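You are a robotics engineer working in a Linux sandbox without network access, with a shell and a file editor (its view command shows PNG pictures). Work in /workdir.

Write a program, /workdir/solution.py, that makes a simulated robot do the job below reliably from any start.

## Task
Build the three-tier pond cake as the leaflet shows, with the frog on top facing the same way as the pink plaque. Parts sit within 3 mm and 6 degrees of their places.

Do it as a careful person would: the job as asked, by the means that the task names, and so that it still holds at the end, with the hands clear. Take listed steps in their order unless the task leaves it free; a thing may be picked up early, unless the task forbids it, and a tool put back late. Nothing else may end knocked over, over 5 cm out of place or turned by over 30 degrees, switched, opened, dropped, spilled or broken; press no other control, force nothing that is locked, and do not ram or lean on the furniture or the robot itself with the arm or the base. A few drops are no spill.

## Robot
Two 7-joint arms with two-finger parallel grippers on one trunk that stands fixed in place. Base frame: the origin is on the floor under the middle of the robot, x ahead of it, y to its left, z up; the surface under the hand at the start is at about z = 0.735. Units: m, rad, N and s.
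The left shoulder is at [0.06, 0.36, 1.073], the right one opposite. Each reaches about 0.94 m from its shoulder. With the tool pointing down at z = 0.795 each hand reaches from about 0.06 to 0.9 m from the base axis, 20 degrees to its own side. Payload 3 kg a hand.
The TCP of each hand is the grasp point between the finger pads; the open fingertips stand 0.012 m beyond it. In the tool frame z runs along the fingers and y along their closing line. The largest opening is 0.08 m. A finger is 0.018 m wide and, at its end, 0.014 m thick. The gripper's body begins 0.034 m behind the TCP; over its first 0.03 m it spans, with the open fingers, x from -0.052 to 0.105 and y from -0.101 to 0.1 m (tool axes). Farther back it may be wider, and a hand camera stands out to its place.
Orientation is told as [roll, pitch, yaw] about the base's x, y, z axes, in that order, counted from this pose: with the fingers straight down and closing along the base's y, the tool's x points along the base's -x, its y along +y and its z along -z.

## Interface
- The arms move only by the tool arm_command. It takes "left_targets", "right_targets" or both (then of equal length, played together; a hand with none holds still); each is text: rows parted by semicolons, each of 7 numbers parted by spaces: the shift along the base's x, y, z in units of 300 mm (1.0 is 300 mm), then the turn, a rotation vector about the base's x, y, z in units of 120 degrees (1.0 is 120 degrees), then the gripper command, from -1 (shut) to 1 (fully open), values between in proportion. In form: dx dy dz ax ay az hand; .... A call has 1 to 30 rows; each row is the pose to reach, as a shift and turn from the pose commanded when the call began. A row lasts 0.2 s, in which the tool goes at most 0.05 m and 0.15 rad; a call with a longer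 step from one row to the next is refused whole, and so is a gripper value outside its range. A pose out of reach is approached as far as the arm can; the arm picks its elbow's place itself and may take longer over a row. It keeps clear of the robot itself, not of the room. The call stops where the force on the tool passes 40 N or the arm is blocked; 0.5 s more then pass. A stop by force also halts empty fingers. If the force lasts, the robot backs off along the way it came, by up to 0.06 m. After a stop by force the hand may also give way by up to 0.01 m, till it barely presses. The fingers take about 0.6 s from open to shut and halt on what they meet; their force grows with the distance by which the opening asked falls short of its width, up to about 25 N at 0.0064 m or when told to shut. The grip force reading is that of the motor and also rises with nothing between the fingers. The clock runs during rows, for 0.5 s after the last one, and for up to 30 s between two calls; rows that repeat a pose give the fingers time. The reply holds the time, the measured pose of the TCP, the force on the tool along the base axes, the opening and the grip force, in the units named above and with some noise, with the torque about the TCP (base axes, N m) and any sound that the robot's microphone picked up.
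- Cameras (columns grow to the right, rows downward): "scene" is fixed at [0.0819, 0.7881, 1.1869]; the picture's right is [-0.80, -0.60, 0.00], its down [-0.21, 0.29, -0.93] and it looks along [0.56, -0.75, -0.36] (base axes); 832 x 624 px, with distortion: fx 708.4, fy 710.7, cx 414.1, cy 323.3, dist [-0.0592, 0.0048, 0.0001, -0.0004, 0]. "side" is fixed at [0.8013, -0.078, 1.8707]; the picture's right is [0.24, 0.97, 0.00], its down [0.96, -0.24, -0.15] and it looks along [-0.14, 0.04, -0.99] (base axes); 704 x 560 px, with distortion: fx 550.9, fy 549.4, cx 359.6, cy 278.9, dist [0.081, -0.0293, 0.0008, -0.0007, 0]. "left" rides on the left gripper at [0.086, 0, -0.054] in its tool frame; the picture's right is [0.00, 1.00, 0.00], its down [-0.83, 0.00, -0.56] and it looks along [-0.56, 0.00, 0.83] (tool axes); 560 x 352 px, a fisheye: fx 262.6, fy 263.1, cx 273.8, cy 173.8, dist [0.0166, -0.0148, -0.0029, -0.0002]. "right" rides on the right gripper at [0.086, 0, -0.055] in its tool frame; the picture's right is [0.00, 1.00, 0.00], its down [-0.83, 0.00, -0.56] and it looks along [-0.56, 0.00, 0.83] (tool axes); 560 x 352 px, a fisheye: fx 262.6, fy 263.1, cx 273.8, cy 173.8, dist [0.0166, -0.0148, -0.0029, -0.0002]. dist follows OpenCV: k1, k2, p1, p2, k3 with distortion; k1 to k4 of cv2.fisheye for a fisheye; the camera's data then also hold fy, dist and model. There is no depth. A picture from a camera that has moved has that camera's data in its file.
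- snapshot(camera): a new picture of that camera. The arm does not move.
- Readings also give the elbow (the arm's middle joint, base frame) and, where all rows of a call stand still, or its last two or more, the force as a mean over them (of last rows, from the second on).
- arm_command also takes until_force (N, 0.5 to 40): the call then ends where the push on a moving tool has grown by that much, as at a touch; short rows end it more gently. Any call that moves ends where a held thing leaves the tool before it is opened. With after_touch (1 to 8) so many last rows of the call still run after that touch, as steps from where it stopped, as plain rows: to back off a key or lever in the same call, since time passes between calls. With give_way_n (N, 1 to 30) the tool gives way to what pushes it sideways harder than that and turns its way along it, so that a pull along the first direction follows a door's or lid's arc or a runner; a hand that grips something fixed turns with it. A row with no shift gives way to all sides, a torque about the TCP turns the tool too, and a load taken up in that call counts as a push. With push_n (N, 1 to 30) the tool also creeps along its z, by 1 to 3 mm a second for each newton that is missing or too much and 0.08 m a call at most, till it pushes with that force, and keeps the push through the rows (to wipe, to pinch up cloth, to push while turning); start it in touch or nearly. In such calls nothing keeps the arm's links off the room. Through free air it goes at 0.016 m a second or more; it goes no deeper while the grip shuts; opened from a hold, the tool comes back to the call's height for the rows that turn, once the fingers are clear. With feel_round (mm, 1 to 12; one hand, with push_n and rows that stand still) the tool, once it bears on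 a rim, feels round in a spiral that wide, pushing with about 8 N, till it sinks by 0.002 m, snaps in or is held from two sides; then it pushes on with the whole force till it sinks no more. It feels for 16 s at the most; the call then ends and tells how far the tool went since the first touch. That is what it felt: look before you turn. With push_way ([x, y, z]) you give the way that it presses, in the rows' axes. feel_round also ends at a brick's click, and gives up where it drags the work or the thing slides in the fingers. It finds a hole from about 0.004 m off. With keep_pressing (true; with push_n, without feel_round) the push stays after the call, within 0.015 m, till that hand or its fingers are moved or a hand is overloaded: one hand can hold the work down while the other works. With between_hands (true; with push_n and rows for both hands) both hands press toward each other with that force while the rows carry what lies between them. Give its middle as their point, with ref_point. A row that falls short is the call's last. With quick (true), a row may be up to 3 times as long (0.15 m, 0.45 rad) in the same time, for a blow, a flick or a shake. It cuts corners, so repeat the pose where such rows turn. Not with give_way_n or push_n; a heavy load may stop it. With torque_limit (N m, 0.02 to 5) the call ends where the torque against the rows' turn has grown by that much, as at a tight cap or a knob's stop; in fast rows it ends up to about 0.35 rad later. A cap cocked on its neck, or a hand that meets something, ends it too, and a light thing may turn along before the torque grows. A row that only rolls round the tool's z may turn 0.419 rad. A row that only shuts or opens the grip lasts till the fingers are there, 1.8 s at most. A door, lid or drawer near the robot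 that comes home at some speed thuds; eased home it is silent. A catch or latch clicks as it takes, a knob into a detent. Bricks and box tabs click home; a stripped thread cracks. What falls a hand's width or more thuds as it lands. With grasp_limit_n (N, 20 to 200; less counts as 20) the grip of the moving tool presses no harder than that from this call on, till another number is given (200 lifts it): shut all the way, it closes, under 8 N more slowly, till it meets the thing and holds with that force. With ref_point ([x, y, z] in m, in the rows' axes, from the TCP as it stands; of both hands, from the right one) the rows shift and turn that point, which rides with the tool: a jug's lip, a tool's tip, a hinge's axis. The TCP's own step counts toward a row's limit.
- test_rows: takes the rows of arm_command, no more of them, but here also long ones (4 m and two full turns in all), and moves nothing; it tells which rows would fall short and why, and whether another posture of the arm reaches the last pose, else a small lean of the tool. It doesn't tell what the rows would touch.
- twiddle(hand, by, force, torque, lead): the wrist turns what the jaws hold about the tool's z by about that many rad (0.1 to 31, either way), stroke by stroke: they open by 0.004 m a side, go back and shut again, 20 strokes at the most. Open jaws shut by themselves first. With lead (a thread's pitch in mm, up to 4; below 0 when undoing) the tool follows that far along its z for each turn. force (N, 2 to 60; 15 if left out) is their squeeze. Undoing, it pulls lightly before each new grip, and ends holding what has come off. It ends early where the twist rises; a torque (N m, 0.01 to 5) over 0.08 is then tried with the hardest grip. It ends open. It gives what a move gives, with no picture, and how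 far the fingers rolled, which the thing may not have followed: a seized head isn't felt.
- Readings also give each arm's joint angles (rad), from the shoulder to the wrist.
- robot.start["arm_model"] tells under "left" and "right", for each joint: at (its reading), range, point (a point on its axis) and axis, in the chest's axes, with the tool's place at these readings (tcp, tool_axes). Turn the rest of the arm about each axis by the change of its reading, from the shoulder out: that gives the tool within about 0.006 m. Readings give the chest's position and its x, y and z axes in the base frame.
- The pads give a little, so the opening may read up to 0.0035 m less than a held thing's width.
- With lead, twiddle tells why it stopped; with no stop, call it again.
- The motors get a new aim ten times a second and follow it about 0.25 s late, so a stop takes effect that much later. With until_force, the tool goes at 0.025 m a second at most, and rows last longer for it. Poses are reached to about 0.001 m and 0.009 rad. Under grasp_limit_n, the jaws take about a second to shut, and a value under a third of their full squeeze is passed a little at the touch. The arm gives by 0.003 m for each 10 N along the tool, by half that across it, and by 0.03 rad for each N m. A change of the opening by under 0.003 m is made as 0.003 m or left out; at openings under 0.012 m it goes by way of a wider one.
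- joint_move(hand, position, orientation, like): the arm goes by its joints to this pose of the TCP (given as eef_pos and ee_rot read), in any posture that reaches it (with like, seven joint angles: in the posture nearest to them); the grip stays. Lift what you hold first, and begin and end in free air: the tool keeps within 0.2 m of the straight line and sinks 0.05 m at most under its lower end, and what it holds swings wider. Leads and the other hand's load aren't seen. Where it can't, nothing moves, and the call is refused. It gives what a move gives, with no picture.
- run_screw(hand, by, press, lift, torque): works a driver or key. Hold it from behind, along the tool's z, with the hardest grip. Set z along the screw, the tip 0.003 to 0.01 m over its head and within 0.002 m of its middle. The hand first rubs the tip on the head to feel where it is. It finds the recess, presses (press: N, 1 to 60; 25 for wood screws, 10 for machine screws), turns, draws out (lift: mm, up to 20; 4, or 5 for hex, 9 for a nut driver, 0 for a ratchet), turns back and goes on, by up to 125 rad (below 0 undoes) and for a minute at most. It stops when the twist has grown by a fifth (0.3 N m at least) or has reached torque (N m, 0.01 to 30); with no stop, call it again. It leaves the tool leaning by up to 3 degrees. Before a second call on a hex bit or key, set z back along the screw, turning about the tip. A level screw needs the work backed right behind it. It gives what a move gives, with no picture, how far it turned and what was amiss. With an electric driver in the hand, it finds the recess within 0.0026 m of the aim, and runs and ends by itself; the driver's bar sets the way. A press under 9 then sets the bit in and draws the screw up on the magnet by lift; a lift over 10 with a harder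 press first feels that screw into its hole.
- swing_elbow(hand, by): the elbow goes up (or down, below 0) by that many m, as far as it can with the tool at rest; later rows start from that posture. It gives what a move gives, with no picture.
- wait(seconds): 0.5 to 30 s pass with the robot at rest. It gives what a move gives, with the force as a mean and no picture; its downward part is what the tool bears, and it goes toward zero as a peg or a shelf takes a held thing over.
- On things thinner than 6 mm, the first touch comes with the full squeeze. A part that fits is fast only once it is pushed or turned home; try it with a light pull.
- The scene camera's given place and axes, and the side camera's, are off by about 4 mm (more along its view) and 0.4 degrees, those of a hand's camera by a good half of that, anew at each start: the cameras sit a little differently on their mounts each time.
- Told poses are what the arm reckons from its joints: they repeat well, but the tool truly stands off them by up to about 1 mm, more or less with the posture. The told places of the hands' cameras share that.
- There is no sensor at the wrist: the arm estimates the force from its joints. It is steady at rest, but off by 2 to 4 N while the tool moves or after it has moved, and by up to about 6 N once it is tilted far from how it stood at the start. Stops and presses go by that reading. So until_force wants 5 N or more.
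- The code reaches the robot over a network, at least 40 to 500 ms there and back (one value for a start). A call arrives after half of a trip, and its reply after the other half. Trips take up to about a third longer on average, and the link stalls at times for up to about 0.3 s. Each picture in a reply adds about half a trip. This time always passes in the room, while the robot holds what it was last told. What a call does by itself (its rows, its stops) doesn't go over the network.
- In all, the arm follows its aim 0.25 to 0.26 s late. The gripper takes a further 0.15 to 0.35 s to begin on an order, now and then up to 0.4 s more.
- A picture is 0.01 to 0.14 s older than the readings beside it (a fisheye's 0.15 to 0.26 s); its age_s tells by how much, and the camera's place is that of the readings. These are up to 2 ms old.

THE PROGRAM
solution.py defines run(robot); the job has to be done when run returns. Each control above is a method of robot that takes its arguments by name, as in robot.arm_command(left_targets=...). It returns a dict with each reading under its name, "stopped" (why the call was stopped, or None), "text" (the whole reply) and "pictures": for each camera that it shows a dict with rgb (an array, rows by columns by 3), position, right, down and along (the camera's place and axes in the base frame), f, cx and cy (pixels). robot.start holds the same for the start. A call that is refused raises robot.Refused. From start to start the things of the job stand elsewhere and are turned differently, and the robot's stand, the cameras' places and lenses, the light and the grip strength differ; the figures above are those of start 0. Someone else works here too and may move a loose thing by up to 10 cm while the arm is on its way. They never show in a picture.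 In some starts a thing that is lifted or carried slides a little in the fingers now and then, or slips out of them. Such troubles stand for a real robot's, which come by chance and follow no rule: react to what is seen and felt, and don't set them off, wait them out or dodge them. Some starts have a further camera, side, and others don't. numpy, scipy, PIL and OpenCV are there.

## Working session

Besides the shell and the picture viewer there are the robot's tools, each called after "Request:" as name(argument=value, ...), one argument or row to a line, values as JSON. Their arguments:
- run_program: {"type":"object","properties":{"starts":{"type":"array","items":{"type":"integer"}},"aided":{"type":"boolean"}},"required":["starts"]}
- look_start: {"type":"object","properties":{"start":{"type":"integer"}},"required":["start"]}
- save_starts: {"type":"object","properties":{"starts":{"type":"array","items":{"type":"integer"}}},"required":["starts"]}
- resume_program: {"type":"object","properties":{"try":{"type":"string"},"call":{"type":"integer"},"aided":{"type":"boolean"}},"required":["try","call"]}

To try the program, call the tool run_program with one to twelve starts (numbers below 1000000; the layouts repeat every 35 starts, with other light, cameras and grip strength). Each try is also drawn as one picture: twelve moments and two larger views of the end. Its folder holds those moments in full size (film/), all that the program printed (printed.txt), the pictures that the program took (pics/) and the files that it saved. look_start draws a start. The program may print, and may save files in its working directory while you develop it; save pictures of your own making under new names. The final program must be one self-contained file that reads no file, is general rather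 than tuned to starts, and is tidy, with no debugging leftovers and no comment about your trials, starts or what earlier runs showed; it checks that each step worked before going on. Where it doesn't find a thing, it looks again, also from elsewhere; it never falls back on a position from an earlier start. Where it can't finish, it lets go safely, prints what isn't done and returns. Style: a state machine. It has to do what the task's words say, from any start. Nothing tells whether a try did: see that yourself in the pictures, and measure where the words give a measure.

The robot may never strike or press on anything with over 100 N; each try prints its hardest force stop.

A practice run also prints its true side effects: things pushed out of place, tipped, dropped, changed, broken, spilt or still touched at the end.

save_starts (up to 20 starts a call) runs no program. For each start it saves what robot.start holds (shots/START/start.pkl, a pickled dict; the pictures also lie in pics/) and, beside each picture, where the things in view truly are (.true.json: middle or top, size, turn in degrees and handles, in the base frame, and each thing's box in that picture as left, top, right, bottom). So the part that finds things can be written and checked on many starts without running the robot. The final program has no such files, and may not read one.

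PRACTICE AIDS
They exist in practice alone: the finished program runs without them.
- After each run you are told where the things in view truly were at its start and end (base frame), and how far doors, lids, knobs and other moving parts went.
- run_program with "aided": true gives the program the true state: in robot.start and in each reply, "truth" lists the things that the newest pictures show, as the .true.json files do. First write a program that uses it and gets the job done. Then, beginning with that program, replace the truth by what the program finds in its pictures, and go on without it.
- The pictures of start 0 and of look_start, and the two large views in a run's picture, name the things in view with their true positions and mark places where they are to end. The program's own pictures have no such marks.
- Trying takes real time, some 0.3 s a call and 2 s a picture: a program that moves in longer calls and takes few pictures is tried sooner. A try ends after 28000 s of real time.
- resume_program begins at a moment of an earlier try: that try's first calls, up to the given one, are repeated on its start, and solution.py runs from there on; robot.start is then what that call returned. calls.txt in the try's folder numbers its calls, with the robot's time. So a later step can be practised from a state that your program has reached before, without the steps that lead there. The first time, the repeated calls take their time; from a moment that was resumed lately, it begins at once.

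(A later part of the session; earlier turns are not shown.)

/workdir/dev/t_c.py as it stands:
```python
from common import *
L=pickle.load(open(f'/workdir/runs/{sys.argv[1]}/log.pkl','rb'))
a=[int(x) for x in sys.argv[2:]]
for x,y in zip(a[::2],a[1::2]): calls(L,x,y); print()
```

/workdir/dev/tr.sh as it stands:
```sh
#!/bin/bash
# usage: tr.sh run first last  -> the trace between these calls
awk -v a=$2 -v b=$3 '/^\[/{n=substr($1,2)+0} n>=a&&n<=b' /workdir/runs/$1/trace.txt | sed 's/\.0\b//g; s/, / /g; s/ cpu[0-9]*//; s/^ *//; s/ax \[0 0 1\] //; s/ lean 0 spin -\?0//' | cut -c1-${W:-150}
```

```bash
cd /workdir; cat src/h_plan.py; ls runs | tail -20
```

```text
# ---------------------------------------------------------------- room to move

# The hand in its tool frame.
FINGER = Shape([block((-9, 9), (0, 14), (-6, 12)), block((-10, 10), (4, 20), (-16, -6)),
                block((-11, 11), (8, 26), (-34, -16))]).surface(5 * MM)
PALM = Shape([block((-22, 22), (-102, 102), (-110, -34)), block((-52, -22), (-25, 25), (-82, -43)),
              block((75, 112), (-15, 15), (-82, -50)), block((22, 80), (-8, 8), (-105, -65))]).surface(9 * MM)
CUFF = Shape([drum(50, -170, -105), block((-25, 25), (-95, 95), (-170, -105))]).surface(18 * MM)
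CAMERA = np.array([0.086, 0, -0.054])
CAMERA_SIGHT = np.array([-np.sin(22 * DEG), 0, np.cos(22 * DEG)])
TRUNK_X = 0.178
PARKED = {"left": frame((0.38, 0.50, 1.12), tool_axes(0, 0)), "right": frame((0.40, -0.36, 1.12), tool_axes(0, 0))}
OTHER = dict(zip(HANDS, HANDS[::-1]))
BALL_RADII = np.array([0.06, 0.065, 0.06, 0.05, 0.065, 0.065, 0.13])


def fingers(opening):
    one = FINGER + (0, opening / 2, 0)
    return np.r_[one, one * (1, -1, 1)]


def arm_balls(hand, links):
    """The middles of the balls that cover an arm from its wrist to its elbow."""
    along, outward = links.fore_axes[..., 0], SIDE[hand] * links.fore_axes[..., 1]
    return np.stack([links.flange, links.wrist, links.wrist + 0.07 * outward, links.wrist + 0.06 * outward - 0.12 * along,
                     (2 * links.wrist + links.elbow) / 3, (links.wrist + 2 * links.elbow) / 3, links.elbow], -2)


def outer_points(hand, links):
    """Points along the whole of an arm and its hand."""
    return np.concatenate([arm_balls(hand, links), apply(links.tool, grid([0.02], [-0.07, 0.07], [-0.06])[0, :, 0])], -2)


def blocked_sight(terrain, eyes, point):
    """From which of these eyes something stands in the way to the point."""
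    line = point + np.linspace(0.1, 0.9, 24)[:, None] * (eyes[..., None, :] - point)
    return (line[..., 2] < terrain.top(line)).any(-1)


class Space:
    """The room that an arm has while the other is parked. Only the fingers may come near the target."""

    def __init__(self, hand, terrain, target=None):
        self.hand, self.others = hand, terrain
        self.terrain = terrain.with_things([target]) if target else terrain
        other = OTHER[hand]
        self.parked = outer_points(other, links_at(other, angles_for(other, PARKED[other])[0]))

    def _arm_clear(self, angles, margin=0.022):
        links = links_at(self.hand, angles)
        balls = arm_balls(self.hand, links)
        clear = (balls[:, :3, 0] > TRUNK_X + margin).all(1)
        for ball, radius in zip(balls.swapaxes(0, 1), BALL_RADII):
            clear &= ball[:, 2] - radius > self.terrain.top(ball, radius + margin)
        apart = np.linalg.norm(outer_points(self.hand, links)[:, :, None] - self.parked, axis=-1)
        return clear & (apart.min((1, 2)) > 0.15 + margin)

    def hand_clear(self, tools, opening, beside=0.0):
        """Which of the tool frames leave the hand its least gaps to all things, and so much more beside them."""
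        clear = np.ones(len(tools), bool)
        for terrain, points, radius, height in ((self.others, fingers(opening), 2 * MM, 2.2 * MM),
                                                (self.terrain, CUFF, 14 * MM, 8 * MM), (self.terrain, PALM, 6 * MM, 3 * MM)):
            clear[clear] = terrain.under(apply(tools[clear], points), radius + beside, height)
        return clear

    def rate(self, tools, opening, watched=None):
        """How awkward each tool frame is for working at the watched point; infinite where it won't do."""
        angles, fit = angles_for(self.hand, tools)
        if fit.any():
            fit[fit] = self._arm_clear(angles[fit])
            fit[fit] = self.hand_clear(tools[fit], opening)
        costs = np.full(len(tools), np.inf)
        if fit.any():
            tools, angles = tools[fit], angles[fit]
            raised, reached = angles_for(self.hand, shifted(tools, UP * 0.12))
            reached &= (abs(raised - angles).max(1) < 0.9) & self._arm_clear(raised)
            _, rise, dip, roll, bend, twist = angles.T
            posture = (0.2 * abs(roll) + 0.05 * abs(twist) + 0.5 * (bend < 0.5) + 3 * np.maximum(0.7 - rise - dip, 0)
                       + 4 * np.maximum(-SIDE[self.hand] * tools[:, 1, 3] - 0.1, 0))
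            cramped = sum(cost * ~self.hand_clear(tools, opening, beside * MM) for beside, cost in ((2, 1.5), (6, 0.4), (12, 0.4)))
            eyes = apply(tools, CAMERA[None])[:, 0] + UP * HOVER
            blind = 0 if watched is None else 2 * blocked_sight(self.others, eyes, watched)
            costs[fit] = np.where(reached, posture + cramped + blind, np.inf)
        return costs

    def passable(self, first, last, opening, load):
        """Whether the arm's joints may go straight from the first angles to the last, with these points in the hand."""
        angles = np.linspace(first, last, int(abs(last - first).max() / 0.05) + 3)
        tools = links_at(self.hand, angles).tool
        return (self._arm_clear(angles, 0.01).all() and self.hand_clear(tools, opening, -CELL).all()
                and self.terrain.low.under(apply(tools, np.r_[load, fingers(opening), PALM]), 18 * MM, 15 * MM).all())

    def route(self, start, goal, opening, load, low=False):
        """The tool frame to which the arm rises from the start, and its angles along a way from there to over the goal."""
        for bends in ((0, 0), (0, 1), (1, 0), (1, 1), (2, 2)):
            for rise in (0, 0.03, 0.06, 0.1, 0.14, 0.19, 0.25, 0.32):
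                level = min(start[2, 3], goal[2, 3]) + rise
                ends = [at_height(end, max(end[2, 3], level)) for end in (start, goal)]
                ways = [self._inward(end)[:bend + 1] for end, bend in zip(ends, bends)]
                angles, reached = angles_for(self.hand, np.array(ways[0] + ways[1][:2][::-1]))
                if reached[1:].all() and all(self.passable(*leg, opening, load) for leg in zip(angles, angles[1:])):
                    sloped = self._kept_low(start, level, angles, opening, load) if low else None
                    return sloped or (ends[0], angles)
        raise NoWay(f"there is no free way for the {self.hand} arm")

    def _kept_low(self, start, level, angles, opening, load):
        """The same way, climbing to its level on a slope so that a part is no higher than need be; None if that isn't free."""
        for lift, share in itertools.product((0.025, 0.04, 0.055, 0.08), (0.75, 0.5, 0.3)):
            lifted = shifted(start, UP * lift)
            first, crest = angles_for(self.hand, lifted)[0], angles[0] + share * (angles[1] - angles[0])
            if lifted[2, 3] < level - 0.02 and self.passable(first, crest, opening, load):
                return lifted, np.r_[[first, crest], angles[1:]]
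        return None

    def _inward(self, tool):
        """The tool frame, one that is drawn toward the middle of the arm's range, and that middle."""
        middle = frame((0.5, SIDE[self.hand] * 0.22, 1.08), tool_axes(0, 0))
        return [tool, shifted(tool, 0.12 * unit((middle - tool)[:3, 3] * (1, 1, 0))), middle]


# ---------------------------------------------------------------- plans

YAWS = np.arange(24) * 15 * DEG
SPINS = frame(rotation=euler("Z", YAWS))
TILTS = np.array([0, -12, 12, -24, 22, 29, -36, 36, -44, 42, -50, -56]) * DEG
FINE_TILTS = np.arange(-57, 46, 3) * DEG
VIEW_TILTS = np.array([0, -15, 15, 28]) * DEG
HOVER = 0.045
SHALLOW = 0.006
TIP_ROOM = 0.0025
MOST_SET_DOWNS = 3
GRIP_PLAYS = np.array([0.012, 0.006])
SKEWS = np.array([0, 15, -15, 30, -30, 45, -45, 90, 78, -78, 62, -62]) * DEG


@dataclass
class Move:
    """Taking a part with the tool at one frame and letting it go at another: at a seat, or on the table."""
    cost: float
    hand: str
    part: Thing
    pick: np.ndarray
    place: np.ndarray
    opening: float
    seat: Seat = None
    changes: int = 0         # how often its place has been planned anew with the part in the hand


def tilt_cost(tilt):
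    return abs(tilt) * (1.5 if tilt > 0 else 1.0)


def grips(part, skew, raised):
    """The width between the jaws, and the ways to take the part: where along its axis, and how far short of it."""
    kind = part.kind
    low, high = kind.body
    if abs(skew) > 1:
        span = high * abs(np.sin(skew)) + kind.width / 2 * np.cos(skew)
        return span, [(span / 2 / abs(np.sin(skew)), 0)]
    if part.upright or not kind.topples:
        return kind.width, [(kind.grip, 0), (max(kind.grip, high - 0.011 + raised), SHALLOW)]
    if part.lying and not skew:
        return kind.width, [(kind.grip, 0), (low + 0.008, 0)]
    return kind.width * np.cos(skew) + (high - low) * abs(np.sin(skew)), [((low + high) / 2, 0)]


def pick_batches(space, part, skews, tilts=TILTS, raised=0.0, offsets=(0,)):
    """Batches of tool frames round the part, with their costs and the opening. A skew grips a lying part askew."""
    axis = part.pose[:3, 2]
    if part.lying:
        bearings = bearing_of(axis) + np.array([[0], [np.pi]])
    else:
        bearings = YAWS[None] + bearing_of(part.pose[:3, 0] if part.kind.keyed else part.middle - SHOULDERS[space.hand])
    if not (part.lying and part.kind.topples):
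        skews = offsets = (0,)
    lowest = space.others.top(part.middle) + 0.012 * np.cos(tilts) + 0.009 * abs(np.sin(tilts)) + TIP_ROOM + raised
    for skew in skews:
        width, ways = grips(part, skew, raised)
        wanting, axes = np.ones((len(tilts), len(bearings)), bool), tool_axes(bearings + skew, tilts[:, None, None])
        for (place, short), play, offset in itertools.product(ways, GRIP_PLAYS[GRIP_PLAYS < WIDE - width], offsets):
            point = part.pose[:3, 3] + axis * place
            points = point + UP * np.maximum(lowest - point[2], 0)[:, None, None, None] + offset * heading(bearings + skew)
            tools = (frame(points, axes) @ frame(-UP * short))[wanting]
            costs = space.rate(tools.reshape(-1, 4, 4), width + play, part.middle + UP * part.kind.width / 2)
            costs = costs.reshape(tools.shape[:2]) + 2 * abs(skew) + 200 * (GRIP_PLAYS[0] - play + short + abs(offset))
            for (row, column), batch, cost in zip(np.argwhere(wanting), tools, costs):
                if np.isfinite(cost).any():
                    wanting[row, column] = False
                    yield batch, cost + tilt_cost(tilts[row]), width + play


def picks(space, part, skews=(0,)):
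    """The usual grips of the part, the best first; where it stands too tight for those, higher ones in finer steps."""
    batches = list(pick_batches(space, part, skews)) or pick_batches(space, part, skews, FINE_TILTS, 3.5 * MM, (0, 5 * MM, -5 * MM))
    return sorted(batches, key=lambda batch: batch[1].min())


def follow(tool, planned, part):
    """The tool frame moved along with a part from its planned pose to its present one."""
    column = 2 if part.lying else 0
    before, after = (bearing_of(thing.pose[:3, column]) for thing in (planned, part))
    rotation = turn(UP * (after - before) * (part.lying or part.kind.keyed))
    return frame(part.middle + rotation @ (tool[:3, 3] - planned.middle), rotation @ tool[:3, :3])


def centred(grip, kind):
    """A part's pose in the tool's frame once the jaws have pushed its axis into their middle plane."""
    axis, point = grip[:3, 2], grip[:3, 3] + kind.grip * grip[:3, 2]
    rotation = turn(np.cross(axis, unit(axis * (1, 0, 1)))) @ grip[:3, :3]
    return frame(point * (1, 0, 1) - kind.grip * rotation[:, 2], rotation)


def seat_places(space, seat, goal, hold, opening):
    """The tool's frames, and their costs, that put a part held like this into its seat, for each turn of it."""
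    tools = goal @ SPINS @ hold
    return tools, space.rate(tools, opening, goal[:3, 3] + UP * (seat.kind.pin + 4 * MM))


def allowed_turns(kind):
    """Which of the 24 turns of a part leave it right for its seat."""
    return np.cos(2 * np.pi * YAWS / kind.repeat) > 0.9999 if kind.keyed else np.ones(len(YAWS), bool)


class Planner:
    """Chooses grips, places and viewpoints. The luck in its choices keeps it from repeating a plan that has failed."""

    def __init__(self, world, arms, luck=0.0, seed=0):
        self.world, self.arms, self.luck, self.random = world, arms, luck, np.random.default_rng(seed)

    def _spaces(self, part, but):
        terrain = self.world.terrain(but=[but])
        return [Space(hand, terrain, part) for hand in HANDS]

    def _extra(self, hand, shape):
        return self.luck * self.random.random(shape) + 0.2 * self.arms[hand].at(PARKED[hand], 0.01, 0.1)

    def direct(self, part, seats, stands_for=None):
        """For each of these seats to which the part can go straight, the best move."""
        best = {}
        for space in self._spaces(part, stands_for or part):
            for tools, costs, opening in picks(space, part):
                hold = np.linalg.inv(part.pose) @ tools[0]
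                allowed = allowed_turns(part.kind)[np.arange(len(YAWS)) - np.arange(len(tools))[:, None]]
                for seat in seats:
                    least = best[seat].cost if seat in best else np.inf
                    if hold[2, 2] < -0.35 and costs.min() < least:
                        places, place_costs = seat_places(space, seat, self.world.seat_pose(seat), hold, opening)
                        total = np.where(allowed, costs[:, None] + place_costs + self._extra(space.hand, allowed.shape), np.inf)
                        pick, place = np.unravel_index(total.argmin(), total.shape)
                        if total[pick, place] < least:
                            best[seat] = Move(total[pick, place], space.hand, part, tools[pick], places[place], opening, seat)
        return best

    def free_spots(self, part):
        """The roomiest spots of the table."""
        points = map_points(2)
        bare = self.world.terrain(but=[part]).top(points) < TABLE_Z + 1 * MM
        room = ndimage.distance_transform_edt(bare) * 2 * CELL
        handy = np.minimum(room, 0.1) - 0.2 * np.hypot(points[..., 0] - 0.55, abs(points[..., 1]) - 0.25)
        usable = self.world.over_table(points, 0.025 + part.kind.footprint) & (room > 0.008 + part.kind.footprint)
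        return list(itertools.islice(peaks((handy + 1) * usable, points, 0.07, 0), 10))

    @staticmethod
    def set_downs(space, kind, grip, opening, spots):
        """Ways to put a part, held like this, on the table: cost, tool frame and the part as it will rest."""
        upright = np.arctan2(-grip[0, 2], -grip[2, 2])
        tilts = wrap(upright + np.array([0, 90, -90, 77, -77, 103, -103, 180]) * DEG) if abs(grip[1, 2]) < 0.9 else TILTS[:3]
        for spot, tilt in itertools.product(spots, tilts[abs(tilts) < 70 * DEG]):
            tools = frame(rotation=tool_axes(YAWS[::2], tilt))
            pose = tools[0] @ grip
            if 0.27 < abs(pose[2, 2]) < 0.99 or not kind.topples and pose[2, 2] < 0.99:
                continue
            low = min(apply(pose, kind.shape.hull)[:, 2].min() + kind.fringe * (abs(pose[2, 2]) < 0.5),
                      apply(tools[0], fingers(opening))[:, 2].min() - TIP_ROOM)
            middles = apply(tools @ grip, UP[None] * np.mean(kind.body))[:, 0]
            tools = shifted(tools, spot - middles * (1, 1, 0) - UP * low)
            costs = space.rate(tools, opening, spot + UP * 0.02) + tilt_cost(tilt)
            for index in np.argsort(costs)[:np.isfinite(costs).sum()]:
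                yield costs[index], tools[index], at_rest(Thing(kind, tools[index] @ grip))

    def onward(self, move, tool, seats):
        """A new end for a move whose part is held by the tool at this frame: one of the seats, or else the table."""
        part, hold = move.part, np.linalg.inv(move.part.pose) @ tool
        space, move = Space(move.hand, self.world.terrain(but=[part])), replace(move, changes=move.changes + 1)
        for seat in seats if hold[2, 2] < -0.35 else ():
            places, costs = seat_places(space, seat, self.world.seat_pose(seat), hold, move.opening)
            costs = np.where(allowed_turns(part.kind), costs + self._extra(move.hand, len(costs)), np.inf)
            if np.isfinite(costs).any():
                return replace(move, place=places[costs.argmin()], seat=seat)
        spots = self.random.permutation(self.free_spots(part)) if move.changes > 2 else self.free_spots(part)
        return next((replace(move, place=place, seat=None)
                     for _, place, _ in self.set_downs(space, part.kind, np.linalg.inv(hold), move.opening, spots)), None)

    def _table_moves(self, part):
        """Moves that put the part on a free spot, each with the part as it will rest there."""
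        spots = self.free_spots(part)
        options = [(costs.min(), space, tools[costs.argmin()], opening) for space in self._spaces(part, part)
                   for tools, costs, opening in picks(space, part, SKEWS)]
        options.sort(key=lambda option: option[0] + self._extra(option[1].hand, ()))
        for pick_cost, space, pick, opening in options:
            grip = np.linalg.inv(pick) @ part.pose
            for cost, place, rested in self.set_downs(Space(space.hand, space.others), part.kind, grip, opening, spots):
                yield Move(pick_cost + cost, space.hand, part, pick, place, opening), rested

    def by_the_rack(self, part, seats):
        """A move that stands a lying part up in a hole from where it can go straight to a seat, or None."""
        world = self.world
        moves = sorted(self.direct(part, world.free_holes(part.kind)).values(), key=lambda move: move.cost) if part.lying else ()
        return next((move for move in moves if self.direct(Thing(part.kind, world.seat_pose(move.seat)), seats, part)), None)

    def by_the_table(self, part, seats):
        """A move to the table from where the part can go straight to one of the seats, or None."""
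        tried, found = [], []
        for move, rested in self._table_moves(part):
            if not rested.upside_down and not any(alike(rested, other, 0.02, 25 * DEG) for other in tried):
                tried.append(rested)
                onward = [other.cost for other in self.direct(rested, seats, stands_for=part).values()]
                found += [(move.cost + min(onward) + rested.upright, move)] if onward else []
            if len(found) > 3 or len(tried) > 40:
                break
        return min(found, key=lambda item: item[0])[1] if found else None

    def aside(self, part):
        """A move of the part to a free spot elsewhere, or None. If it can be helped, it won't be upside down there."""
        spare = None
        for move, rested in self._table_moves(part):
            if gap(rested.middle, part.middle) > 0.06 or part.upside_down and not rested.upside_down:
                if not rested.upside_down:
                    return move
                spare = spare or move
        return spare

    def _shared_out(self, parts, seats):
        """The direct moves with which most of the parts get a seat each; the nearest seats are left for the others."""
        options = [self.direct(part, [seat for seat in seats if seat.kind is part.kind]) for part in parts]
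        spare = [100 + 100 * self.world.seat_pose(seat)[0, 3] for seat in seats]
        costs = [[moves[seat].cost if seat in moves else cost + 100 * (seat.kind is not part.kind)
                  for seat, cost in zip(seats, spare)] for part, moves in zip(parts, options)]
        pairs = zip(*linear_sum_assignment(np.reshape(costs, (len(parts), len(seats)))))
        return [options[row][seats[column]] for row, column in pairs if costs[row][column] < 100]

    def _detour(self, part, seats):
        """A first move for a part that can't go straight to any of the seats, or None."""
        seats = [seat for seat in seats if seat.kind is part.kind]
        move = self.by_the_rack(part, seats) or self.by_the_table(part, seats)
        if not move and part.lying:
            move = self.by_the_table(part, self.world.rack_seats(part.kind))
        return move or (self.aside(part) if part.upside_down else None)

    def _gets_boxed_in(self, part):
        """Whether no hand will get at the part where it is, once the cake has grown."""
        world = self.world
        step = next(seat.step for seat in world.seats if seat.kind is part.kind)
        built = [Thing(seat.kind, world.seat_pose(seat)) for seat in world.seats if seat.step <= step]
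        terrain = world.furniture.with_things([world.cake, world.racks, world.leaflet] + built)
        return not any(next(pick_batches(Space(hand, terrain, part), part, SKEWS), None) for hand in HANDS)

    def rescue(self):
        """A move that takes a part away from the cake's side while that is still possible, or None."""
        near = [part for kind in PARTS for part in self.world.loose(kind) if part.set_downs < MOST_SET_DOWNS
                and part.pose[2, 3] < TABLE_Z + 0.04 and gap(part.middle, self.world.cake.middle) < 0.3]
        return next(filter(None, (self.aside(part) for part in near if self._gets_boxed_in(part))), None)

    def next_move(self, seats):
        """A move toward filling one of these seats. The hardest go first, while the cake has most room."""
        parts = [part for kind in PARTS if any(seat.kind is kind for seat in seats) for part in self.world.loose(kind)]
        moves = self._shared_out(parts, seats)
        stuck = [part for part in parts if all(move.part is not part for move in moves)]
        for part in stuck:
            if not (part.upright and moves) and part.set_downs < 2 * MOST_SET_DOWNS and (move := self._detour(part, seats)):
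                return move
        if moves:
            return max(moves, key=lambda move: move.cost + 5 * (not move.part.upright) - 4 * self._extra(move.hand, ()))
        others = [other for kind in PARTS for other in self.world.loose(kind) if other not in parts]
        near = [other for other in others if any(gap(other.middle, part.middle) < 0.2 for part in parts)]
        near.sort(key=lambda other: min(gap(other.middle, part.middle) for part in parts))
        fresh = sorted((part for part in parts + near if part.set_downs < MOST_SET_DOWNS), key=lambda part: part.set_downs)
        return next(filter(None, map(self.aside, fresh)), None)

    def viewpoint(self, point, distance, terrain, sights, hands=HANDS, yaw=None, tilts=VIEW_TILTS):
        """The hand and the tool frame from which to look at a point from about this distance, or None."""
        yaws, tilts, farther, askance = grid(YAWS, tilts, [1, 1.15, 1.3], [0, -0.45, 0.45]).reshape(-1, 4).T
        axes = tool_axes(yaws, tilts)
        eyes = point - (distance * farther)[:, None] * unit(axes @ CAMERA_SIGHT + askance[:, None] * axes[..., 1])
        tools, best = frame(eyes - axes @ CAMERA, axes), (np.inf, None)
        hidden = np.any([blocked_sight(sights, eyes, point + shift) for shift in square(0.01, 0.01)[::2]], 0)
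        for hand in hands:
            turned = abs(wrap(yaws - (yaw_of(self.arms[hand].tool) + np.pi if yaw is None else yaw)))
            costs = (abs(tilts) * 2 + (farther - 1) * 5 + abs(askance) * 6 + turned * (0.2 if yaw is None else 1.5)
                     + 3 * self._extra(hand, len(tools)) + np.where(hidden, np.inf, 0) + 4 * max(-SIDE[hand] * point[1], 0))
            space = Space(hand, terrain)
            for some in np.array_split(np.argsort(costs), 24):
                if costs[some[0]] < best[0]:
                    total = costs[some] + space.rate(tools[some], WIDE)
                    best = min(best, (total.min(), (hand, tools[some[total.argmin()]])), key=lambda item: item[0])
        return best[1]
020_start23
020_start30
020_start31
020_start32
021_start52
021_start53
021_start54
021_start57
021_start59
021_start60
021_start63
021_start64
022_start37
022_start38
022_start61
022_start66
022_start67
022_start69
022_start88
022_start92
```

```bash
cd /workdir; W=170 dev/tr.sh 022_start38 246 300; cat dev/trace.py
```

```text
[246 t392] grasp 
confirm bulrush q 0.81 shown 0.96 d [-0.4 0.1 -0] foot [-0.4 0.1 -0]
opening 12.5
[251 t400] carry 
[253 t403] align 
find_in_hand q 0.20 shown 0.76 d [-13.5 -5.5 -9] foot [1.2 0.7 -6.9] lean 15.4 spin 2
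refit large cake True d [-0.4 -0.2 0] foot [-0.4 -0.2 0] q 1.24 shown 0.39
find_in_hand q 0.34 shown 0.80 d [12.9 5.7 -8.4] foot [36.4 13.9 -2.9] lean 24.6 spin -2
refit large cake True d [0.1 -0 0] foot [0.1 -0 0] q 1.19 shown 0.32
Setback: the right arm did not get there: it fell short
[261 t412] recover 
Setback: the right arm did not get there: it fell short
[263 t414] recover 
Setback: the right arm did not get there: it fell short
[265 t416] recover 
Setback: the right arm did not get there: it fell short
[267 t418] recover 
Setback: the right arm did not get there: it fell short
[269 t421] recover 
Setback: the right arm did not get there: it fell short
[271 t422] recover 
Setback: the right arm did not get there: it fell short
[273 t425] recover 
Setback: the right arm did not get there: it fell short
[275 t427] recover 
Setback: the right arm did not get there: it fell short
[277 t428] recover 
Setback: the right arm did not get there: it fell short
[279 t431] recover 
Setback: the right arm did not get there: it fell short
[281 t433] recover 
Setback: the right arm did not get there: it fell short
[283 t435] recover 
Setback: the right arm did not get there: it fell short
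[285 t437] recover 
[287 t441] relocate 
refit large cake True d [-1 0.7 0] foot [-1 0.7 0] q 1.02 shown 0.64
[290 t444] replan 
[290 t444] carry 
[291 t446] align 
find_in_hand q 0.85 shown 0.66 d [-4.2 8.4 7] foot [-11.3 26.4 10.2] lean 18.8 spin -1
refit large cake True d [0.5 0.5 0] foot [0.5 0.5 0] q 1.10 shown 0.54
find_in_hand q 0.91 shown 0.66 d [0 -0 -0] foot [-0 -0 -0] lean 0.1 spin 0
refit large cake True d [0.7 -1.3 0] foot [0.7 -1.3 0] q 1.29 shown 0.31
[297 t452] insert 
left 0 pecks 0
[299 t456] release 


# ---- development only: prints what the states measure
_T0 = [0]
_now = lambda job: next((l[2]["t"] for l in reversed(job.robot.log) if "t" in l[2]), 0)
import time as _tm
import builtins as _bi
_TRACE = open("trace.txt", "w", buffering=1)
_LAST = [""]


def print(*a):
    _bi.print(*a, file=_TRACE)
    if str(a[0])[:1] == "[":
        _LAST[0] = str(a[0]).split()[0][1:]
    elif str(a[0])[:1] != " ":
        _bi.print(_LAST[0], *a)


def _fmt(pose):
    return f"{np.round(pose[:3, 3] * 1000, 1).tolist()} ax {np.round(pose[:3, 2], 2).tolist()} yaw {yaw_of(pose) / DEG:.0f}"


def _wrap_state(name):
    inner = getattr(Job, name)

    def state(self):
        self.robot.tag = (name, self.move and self.move.part.kind.name)
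        extra = ""
        if name == "approach":
            m = self.move
            extra = (f"{m.part.kind.name} {m.hand} cost {m.cost:.1f} {_fmt(m.part.pose)} tilt {np.degrees(np.arcsin(-m.pick[2, 0])):.0f}"
                     f"/{np.degrees(np.arcsin(-m.place[2, 0])):.0f} -> {m.seat and np.round(m.seat.place[:2, 3] * 1000).tolist()}")
        print(f"[{len(self.robot.log) - 1} t{_now(self):.0f} cpu{_tm.process_time():.0f}] {name} {extra}")
        try:
            return inner(self)
        finally:
            if name == "insert" and self.grip is not None:
                print(f"    left {((self.arm.tool @ self.grip)[2, 3] - self.world.seat_pose(self.move.seat)[2, 3]) * 1000:.1f} pecks {self.pecks}")
            if name == "grasp":
                print(f"    opening {self.arm.opening * 1000:.1f}")
            if name in ("survey", "calibrate") and self.world:
                import pickle
                pickle.dump(([(t.kind.name, t.pose) for t in self.world.things()], {h: a.camera for h, a in self.arms.items()}), open(f"world_{len(self.robot.log)}.pkl", "wb"))
    state.__name__ = name
    setattr(Job, name, state)


for _n in "orient calibrate survey plan approach grasp carry align insert put_down release verify recover relocate replan inspect finish".split():
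    _wrap_state(_n)
_CALL = [None]


def _spy(owner, name, text):
    inner = getattr(owner, name) if owner else globals()[name]

    def spy(*a, **k):
        before = text(None, *a, **k)
        r = inner(*a, **k)
        print("   ", name, text((r, before), *a, **k))
        return r
    setattr(owner, name, spy) if owner else globals().__setitem__(name, spy)


def _d(a, b, kind):
    A, B = Thing(kind, a), Thing(kind, b)
    return f"d {np.round((A.middle - B.middle) * 1000, 1).tolist()} foot {np.round((a - b)[:3, 3] * 1000, 1).tolist()} lean {np.degrees(np.arccos(np.clip(a[:3, 2] @ b[:3, 2], -1, 1))):.1f} spin {yaw_of(np.linalg.inv(b) @ a) / DEG:.0f}"


_spy(World, "confirm", lambda r, w, v, part, reach: r and f"{part.kind.name} q {r[0].quality:.2f} shown {r[0].shown:.2f} {_d(r[0].pose, part.pose, part.kind)}")
_spy(World, "identify", lambda r, w, v, kind, spot, but=(), propped=False: r and f"{'P ' * propped}{kind.name} at {np.round(spot * 1000).tolist()} from {np.linalg.norm(v[0].eye - spot) * 1000:.0f} v{[x.number for x in v]} q {r[0].quality:.2f} " + (_fmt(r[0].pose) if r[0].pose is not None else ""))
_spy(World, "refit", lambda r, w, v, c, strictness=0: c.pose if r is None else f"{c.kind.name} {r[0]} {_d(c.pose, r[1], c.kind)} q %.2f shown %.2f" % judge([v], c.kind.shape, c.pose, w.things(but=[c]))[1:])
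_spy(None, "find_in_hand", lambda r, v, part, firm, cover: r and f"q {r[0].quality:.2f} shown {r[0].shown:.2f} {_d(r[0].pose, part.pose, part.kind)}")
_spy(None, "find_fixture", lambda r, views, kind, *a: r and f"{kind.name} " + (f"{_fmt(r[0].pose)} q {judge(views, kind.shape, r[0].pose, blur=2.0).quality:.2f}" if r[0] else "None"))
_spy(None, "calibrate", lambda r, views, *a: r and f"{_fmt(r[0][0])} q {[round(float(judge([v], CAKE.shape, r[0][0]).quality), 2) for v in views]}")
_spy(World, "find_cake_again", lambda r, w, views: r and f"{r[0]} {_fmt(w.cake.pose)}")
_lacks = World.lacks


def _told_lacks(self, view, thing):
    r = _lacks(self, view, thing)
    if r:
        print(f"    lacks {thing.kind.name} {_fmt(thing.pose)} v{view.number}")
    return r


World.lacks = _told_lacks
_look = Arm.look


def _numbered_look(self):
    view = _look(self)
    view.number = len(self.robot.log) - 1
    job = _JOB[0]
    self.robot.log[-1][2]["state"] = dict(camera=self.camera, things=job.world and [(t.kind.name, t.pose.copy()) for t in job.world.things()],
                                          grip=job.grip, firm=job.firm, seat=job.move and job.move.seat and job.world.seat_pose(job.move.seat),
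                                          part=job.move and job.world and job.move.part in job.world.things() and job.world.things().index(job.move.part))
    return view


Arm.look = _numbered_look
_JOB = [None]
_init = Job.__init__


def _job_init(self, robot):
    _JOB[0] = self
    _init(self, robot)


Job.__init__ = _job_init
```

```bash
cd /workdir; export OPENBLAS_NUM_THREADS=1; python dev/t_c.py 022_start38 244 268 | cut -c1-260; cat dev/t_s.py; python dev/t_s.py 022_start38 247 254 259 293
```

```text
244 joint approach r 1 {} t391.3 [ 749.9 -297.6  908.3] [ 0.002 -0.005  0.091] F [-2.1 -0.5  2.2] o25.4 
245 arm_c approach r 3 {} t392.5 [ 749.7 -296.9  848. ] [ 0.002 -0.004  0.094] F [-0.4  0.9 -0.1] o25.4 
246 snap right ('approach', 'bulrush')
247 arm_c grasp r 2 {} t394.1 [ 748.2 -297.7  848.1] [ 0.002 -0.004  0.094] F [-0.2  1.5  0.4] o25.4 
248 arm_c grasp r 10 {'until_force': 9} t396.7 [ 748.2 -298.   803. ] [ 0.002 -0.004  0.094] F [-1.   1.9  0.9] o25.4 
249 arm_c grasp r 2 {} t397.7 [ 748.1 -298.   802.9] [ 0.002 -0.004  0.094] F [-1.2  1.8  0.7] o25.4 
250 snap right ('grasp', 'bulrush')
251 arm_c grasp r 3 {} t399.9 [ 748.1 -298.   802.9] [ 0.002 -0.004  0.094] F [-1.   1.7  0.7] o12.5 
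252 arm_c carry r 2 {} t401.0 [ 747.7 -297.9  832.9] [ 0.002 -0.004  0.094] F [-1.   0.3  0.5] o11.9 
253 joint carry r 1 {} t402.9 [760.9 -26.6 941.3] [-0.002 -0.002  0.36 ] F [-0.9 -0.2  1.4] o11.9 
254 wait align r 1 {} t404.0 [760.9 -26.8 941.4] [-0.002 -0.002  0.36 ] F [-1.2 -0.3  1. ] o11.9 
255 snap right ('align', 'bulrush')
256 arm_c align r 2 {} t405.5 [760.5 -27.2 938.5] [-0.002 -0.002  0.36 ] F [-0.7  0.5  2. ] o11.9 
257 arm_c align r 3 {} t406.7 [760.4 -26.9 893.2] [-0.002 -0.002  0.36 ] F [-0.4  1.   0.3] o11.9 
258 arm_c align r 3 {} t407.9 [762.9 -24.  886.4] [-0.002 -0.018  0.361] F [ 1.5  3.7 21.4] o12.3 
259 arm_c align r 2 {} t409.8 [761.1 -30.4 873.3] [-0.007 -0.004  0.37 ] F [ 2.1 -0.4 19.6] o14.0 
260 snap right ('align', 'bulrush')
261 arm_c align r 5 {} t411.6 [756.6 -31.7 874.6] [0.    0.173 0.361] F [ 4.8 -2.2 13.4] o13.8 
262 wait recover r 1 {} t412.8 [756.  -31.5 874.5] [0.    0.174 0.361] F [ 3.8 -1.6 13.7] o13.8 
263 arm_c recover r 4 {} t414.3 [750.4 -31.8 924.7] [0.012 0.187 0.363] F [-0.4  0.4  0.6] o12.4 
264 wait recover r 1 {} t415.4 [750.5 -31.8 924.4] [0.012 0.187 0.363] F [-0.3  0.3  0.6] o12.3 
265 arm_c recover r 4 {} t416.2 [750.5 -31.8 924.5] [0.012 0.187 0.363] F [-0.5  0.4  0.3] o12.3 
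266 wait recover r 1 {} t417.4 [750.5 -31.8 924.5] [0.012 0.187 0.363] F [-0.5  0.3  0.6] o12.3 
267 arm_c recover r 4 {} t418.4 [748.  -33.  943.8] [0.012 0.187 0.363] F [-0.2  1.8 -0.1] o12.3 

from common import *
V,L=run_views(sys.argv[1])
if len(sys.argv)==2:
    print(' '.join(f"{c}:{v.tag[0][:3]}{'' if not v.tag[1] else '-'+v.tag[1][0]+v.tag[1].split()[-1][0]}" for c,v in V.items())); sys.exit()
ims=[]
half=int(os.environ.get('H',50)); sc=int(os.environ.get('S',4))
for a in sys.argv[2:]:
    v=V[int(a)]; p=v.part
    items=[(p.kind.shape,p.pose)]
    if v.tag[0] in('align','verify'): items+=[(t.kind.shape,t.pose,(0,0,255)) for t in v.things if t is not p and gap(t.middle,p.middle)<0.12]
    ims.append(draw(v,items,p.middle,half,sc,text=f'{a} {v.tag}'))
sheet(ims,'tmp.png',int(os.environ.get('C',3)))Traceback (most recent call last):
  File "/workdir/dev/t_s.py", line 8, in <module>
    v=V[int(a)]; p=v.part
      ~^^^^^^^^
KeyError: 247
```

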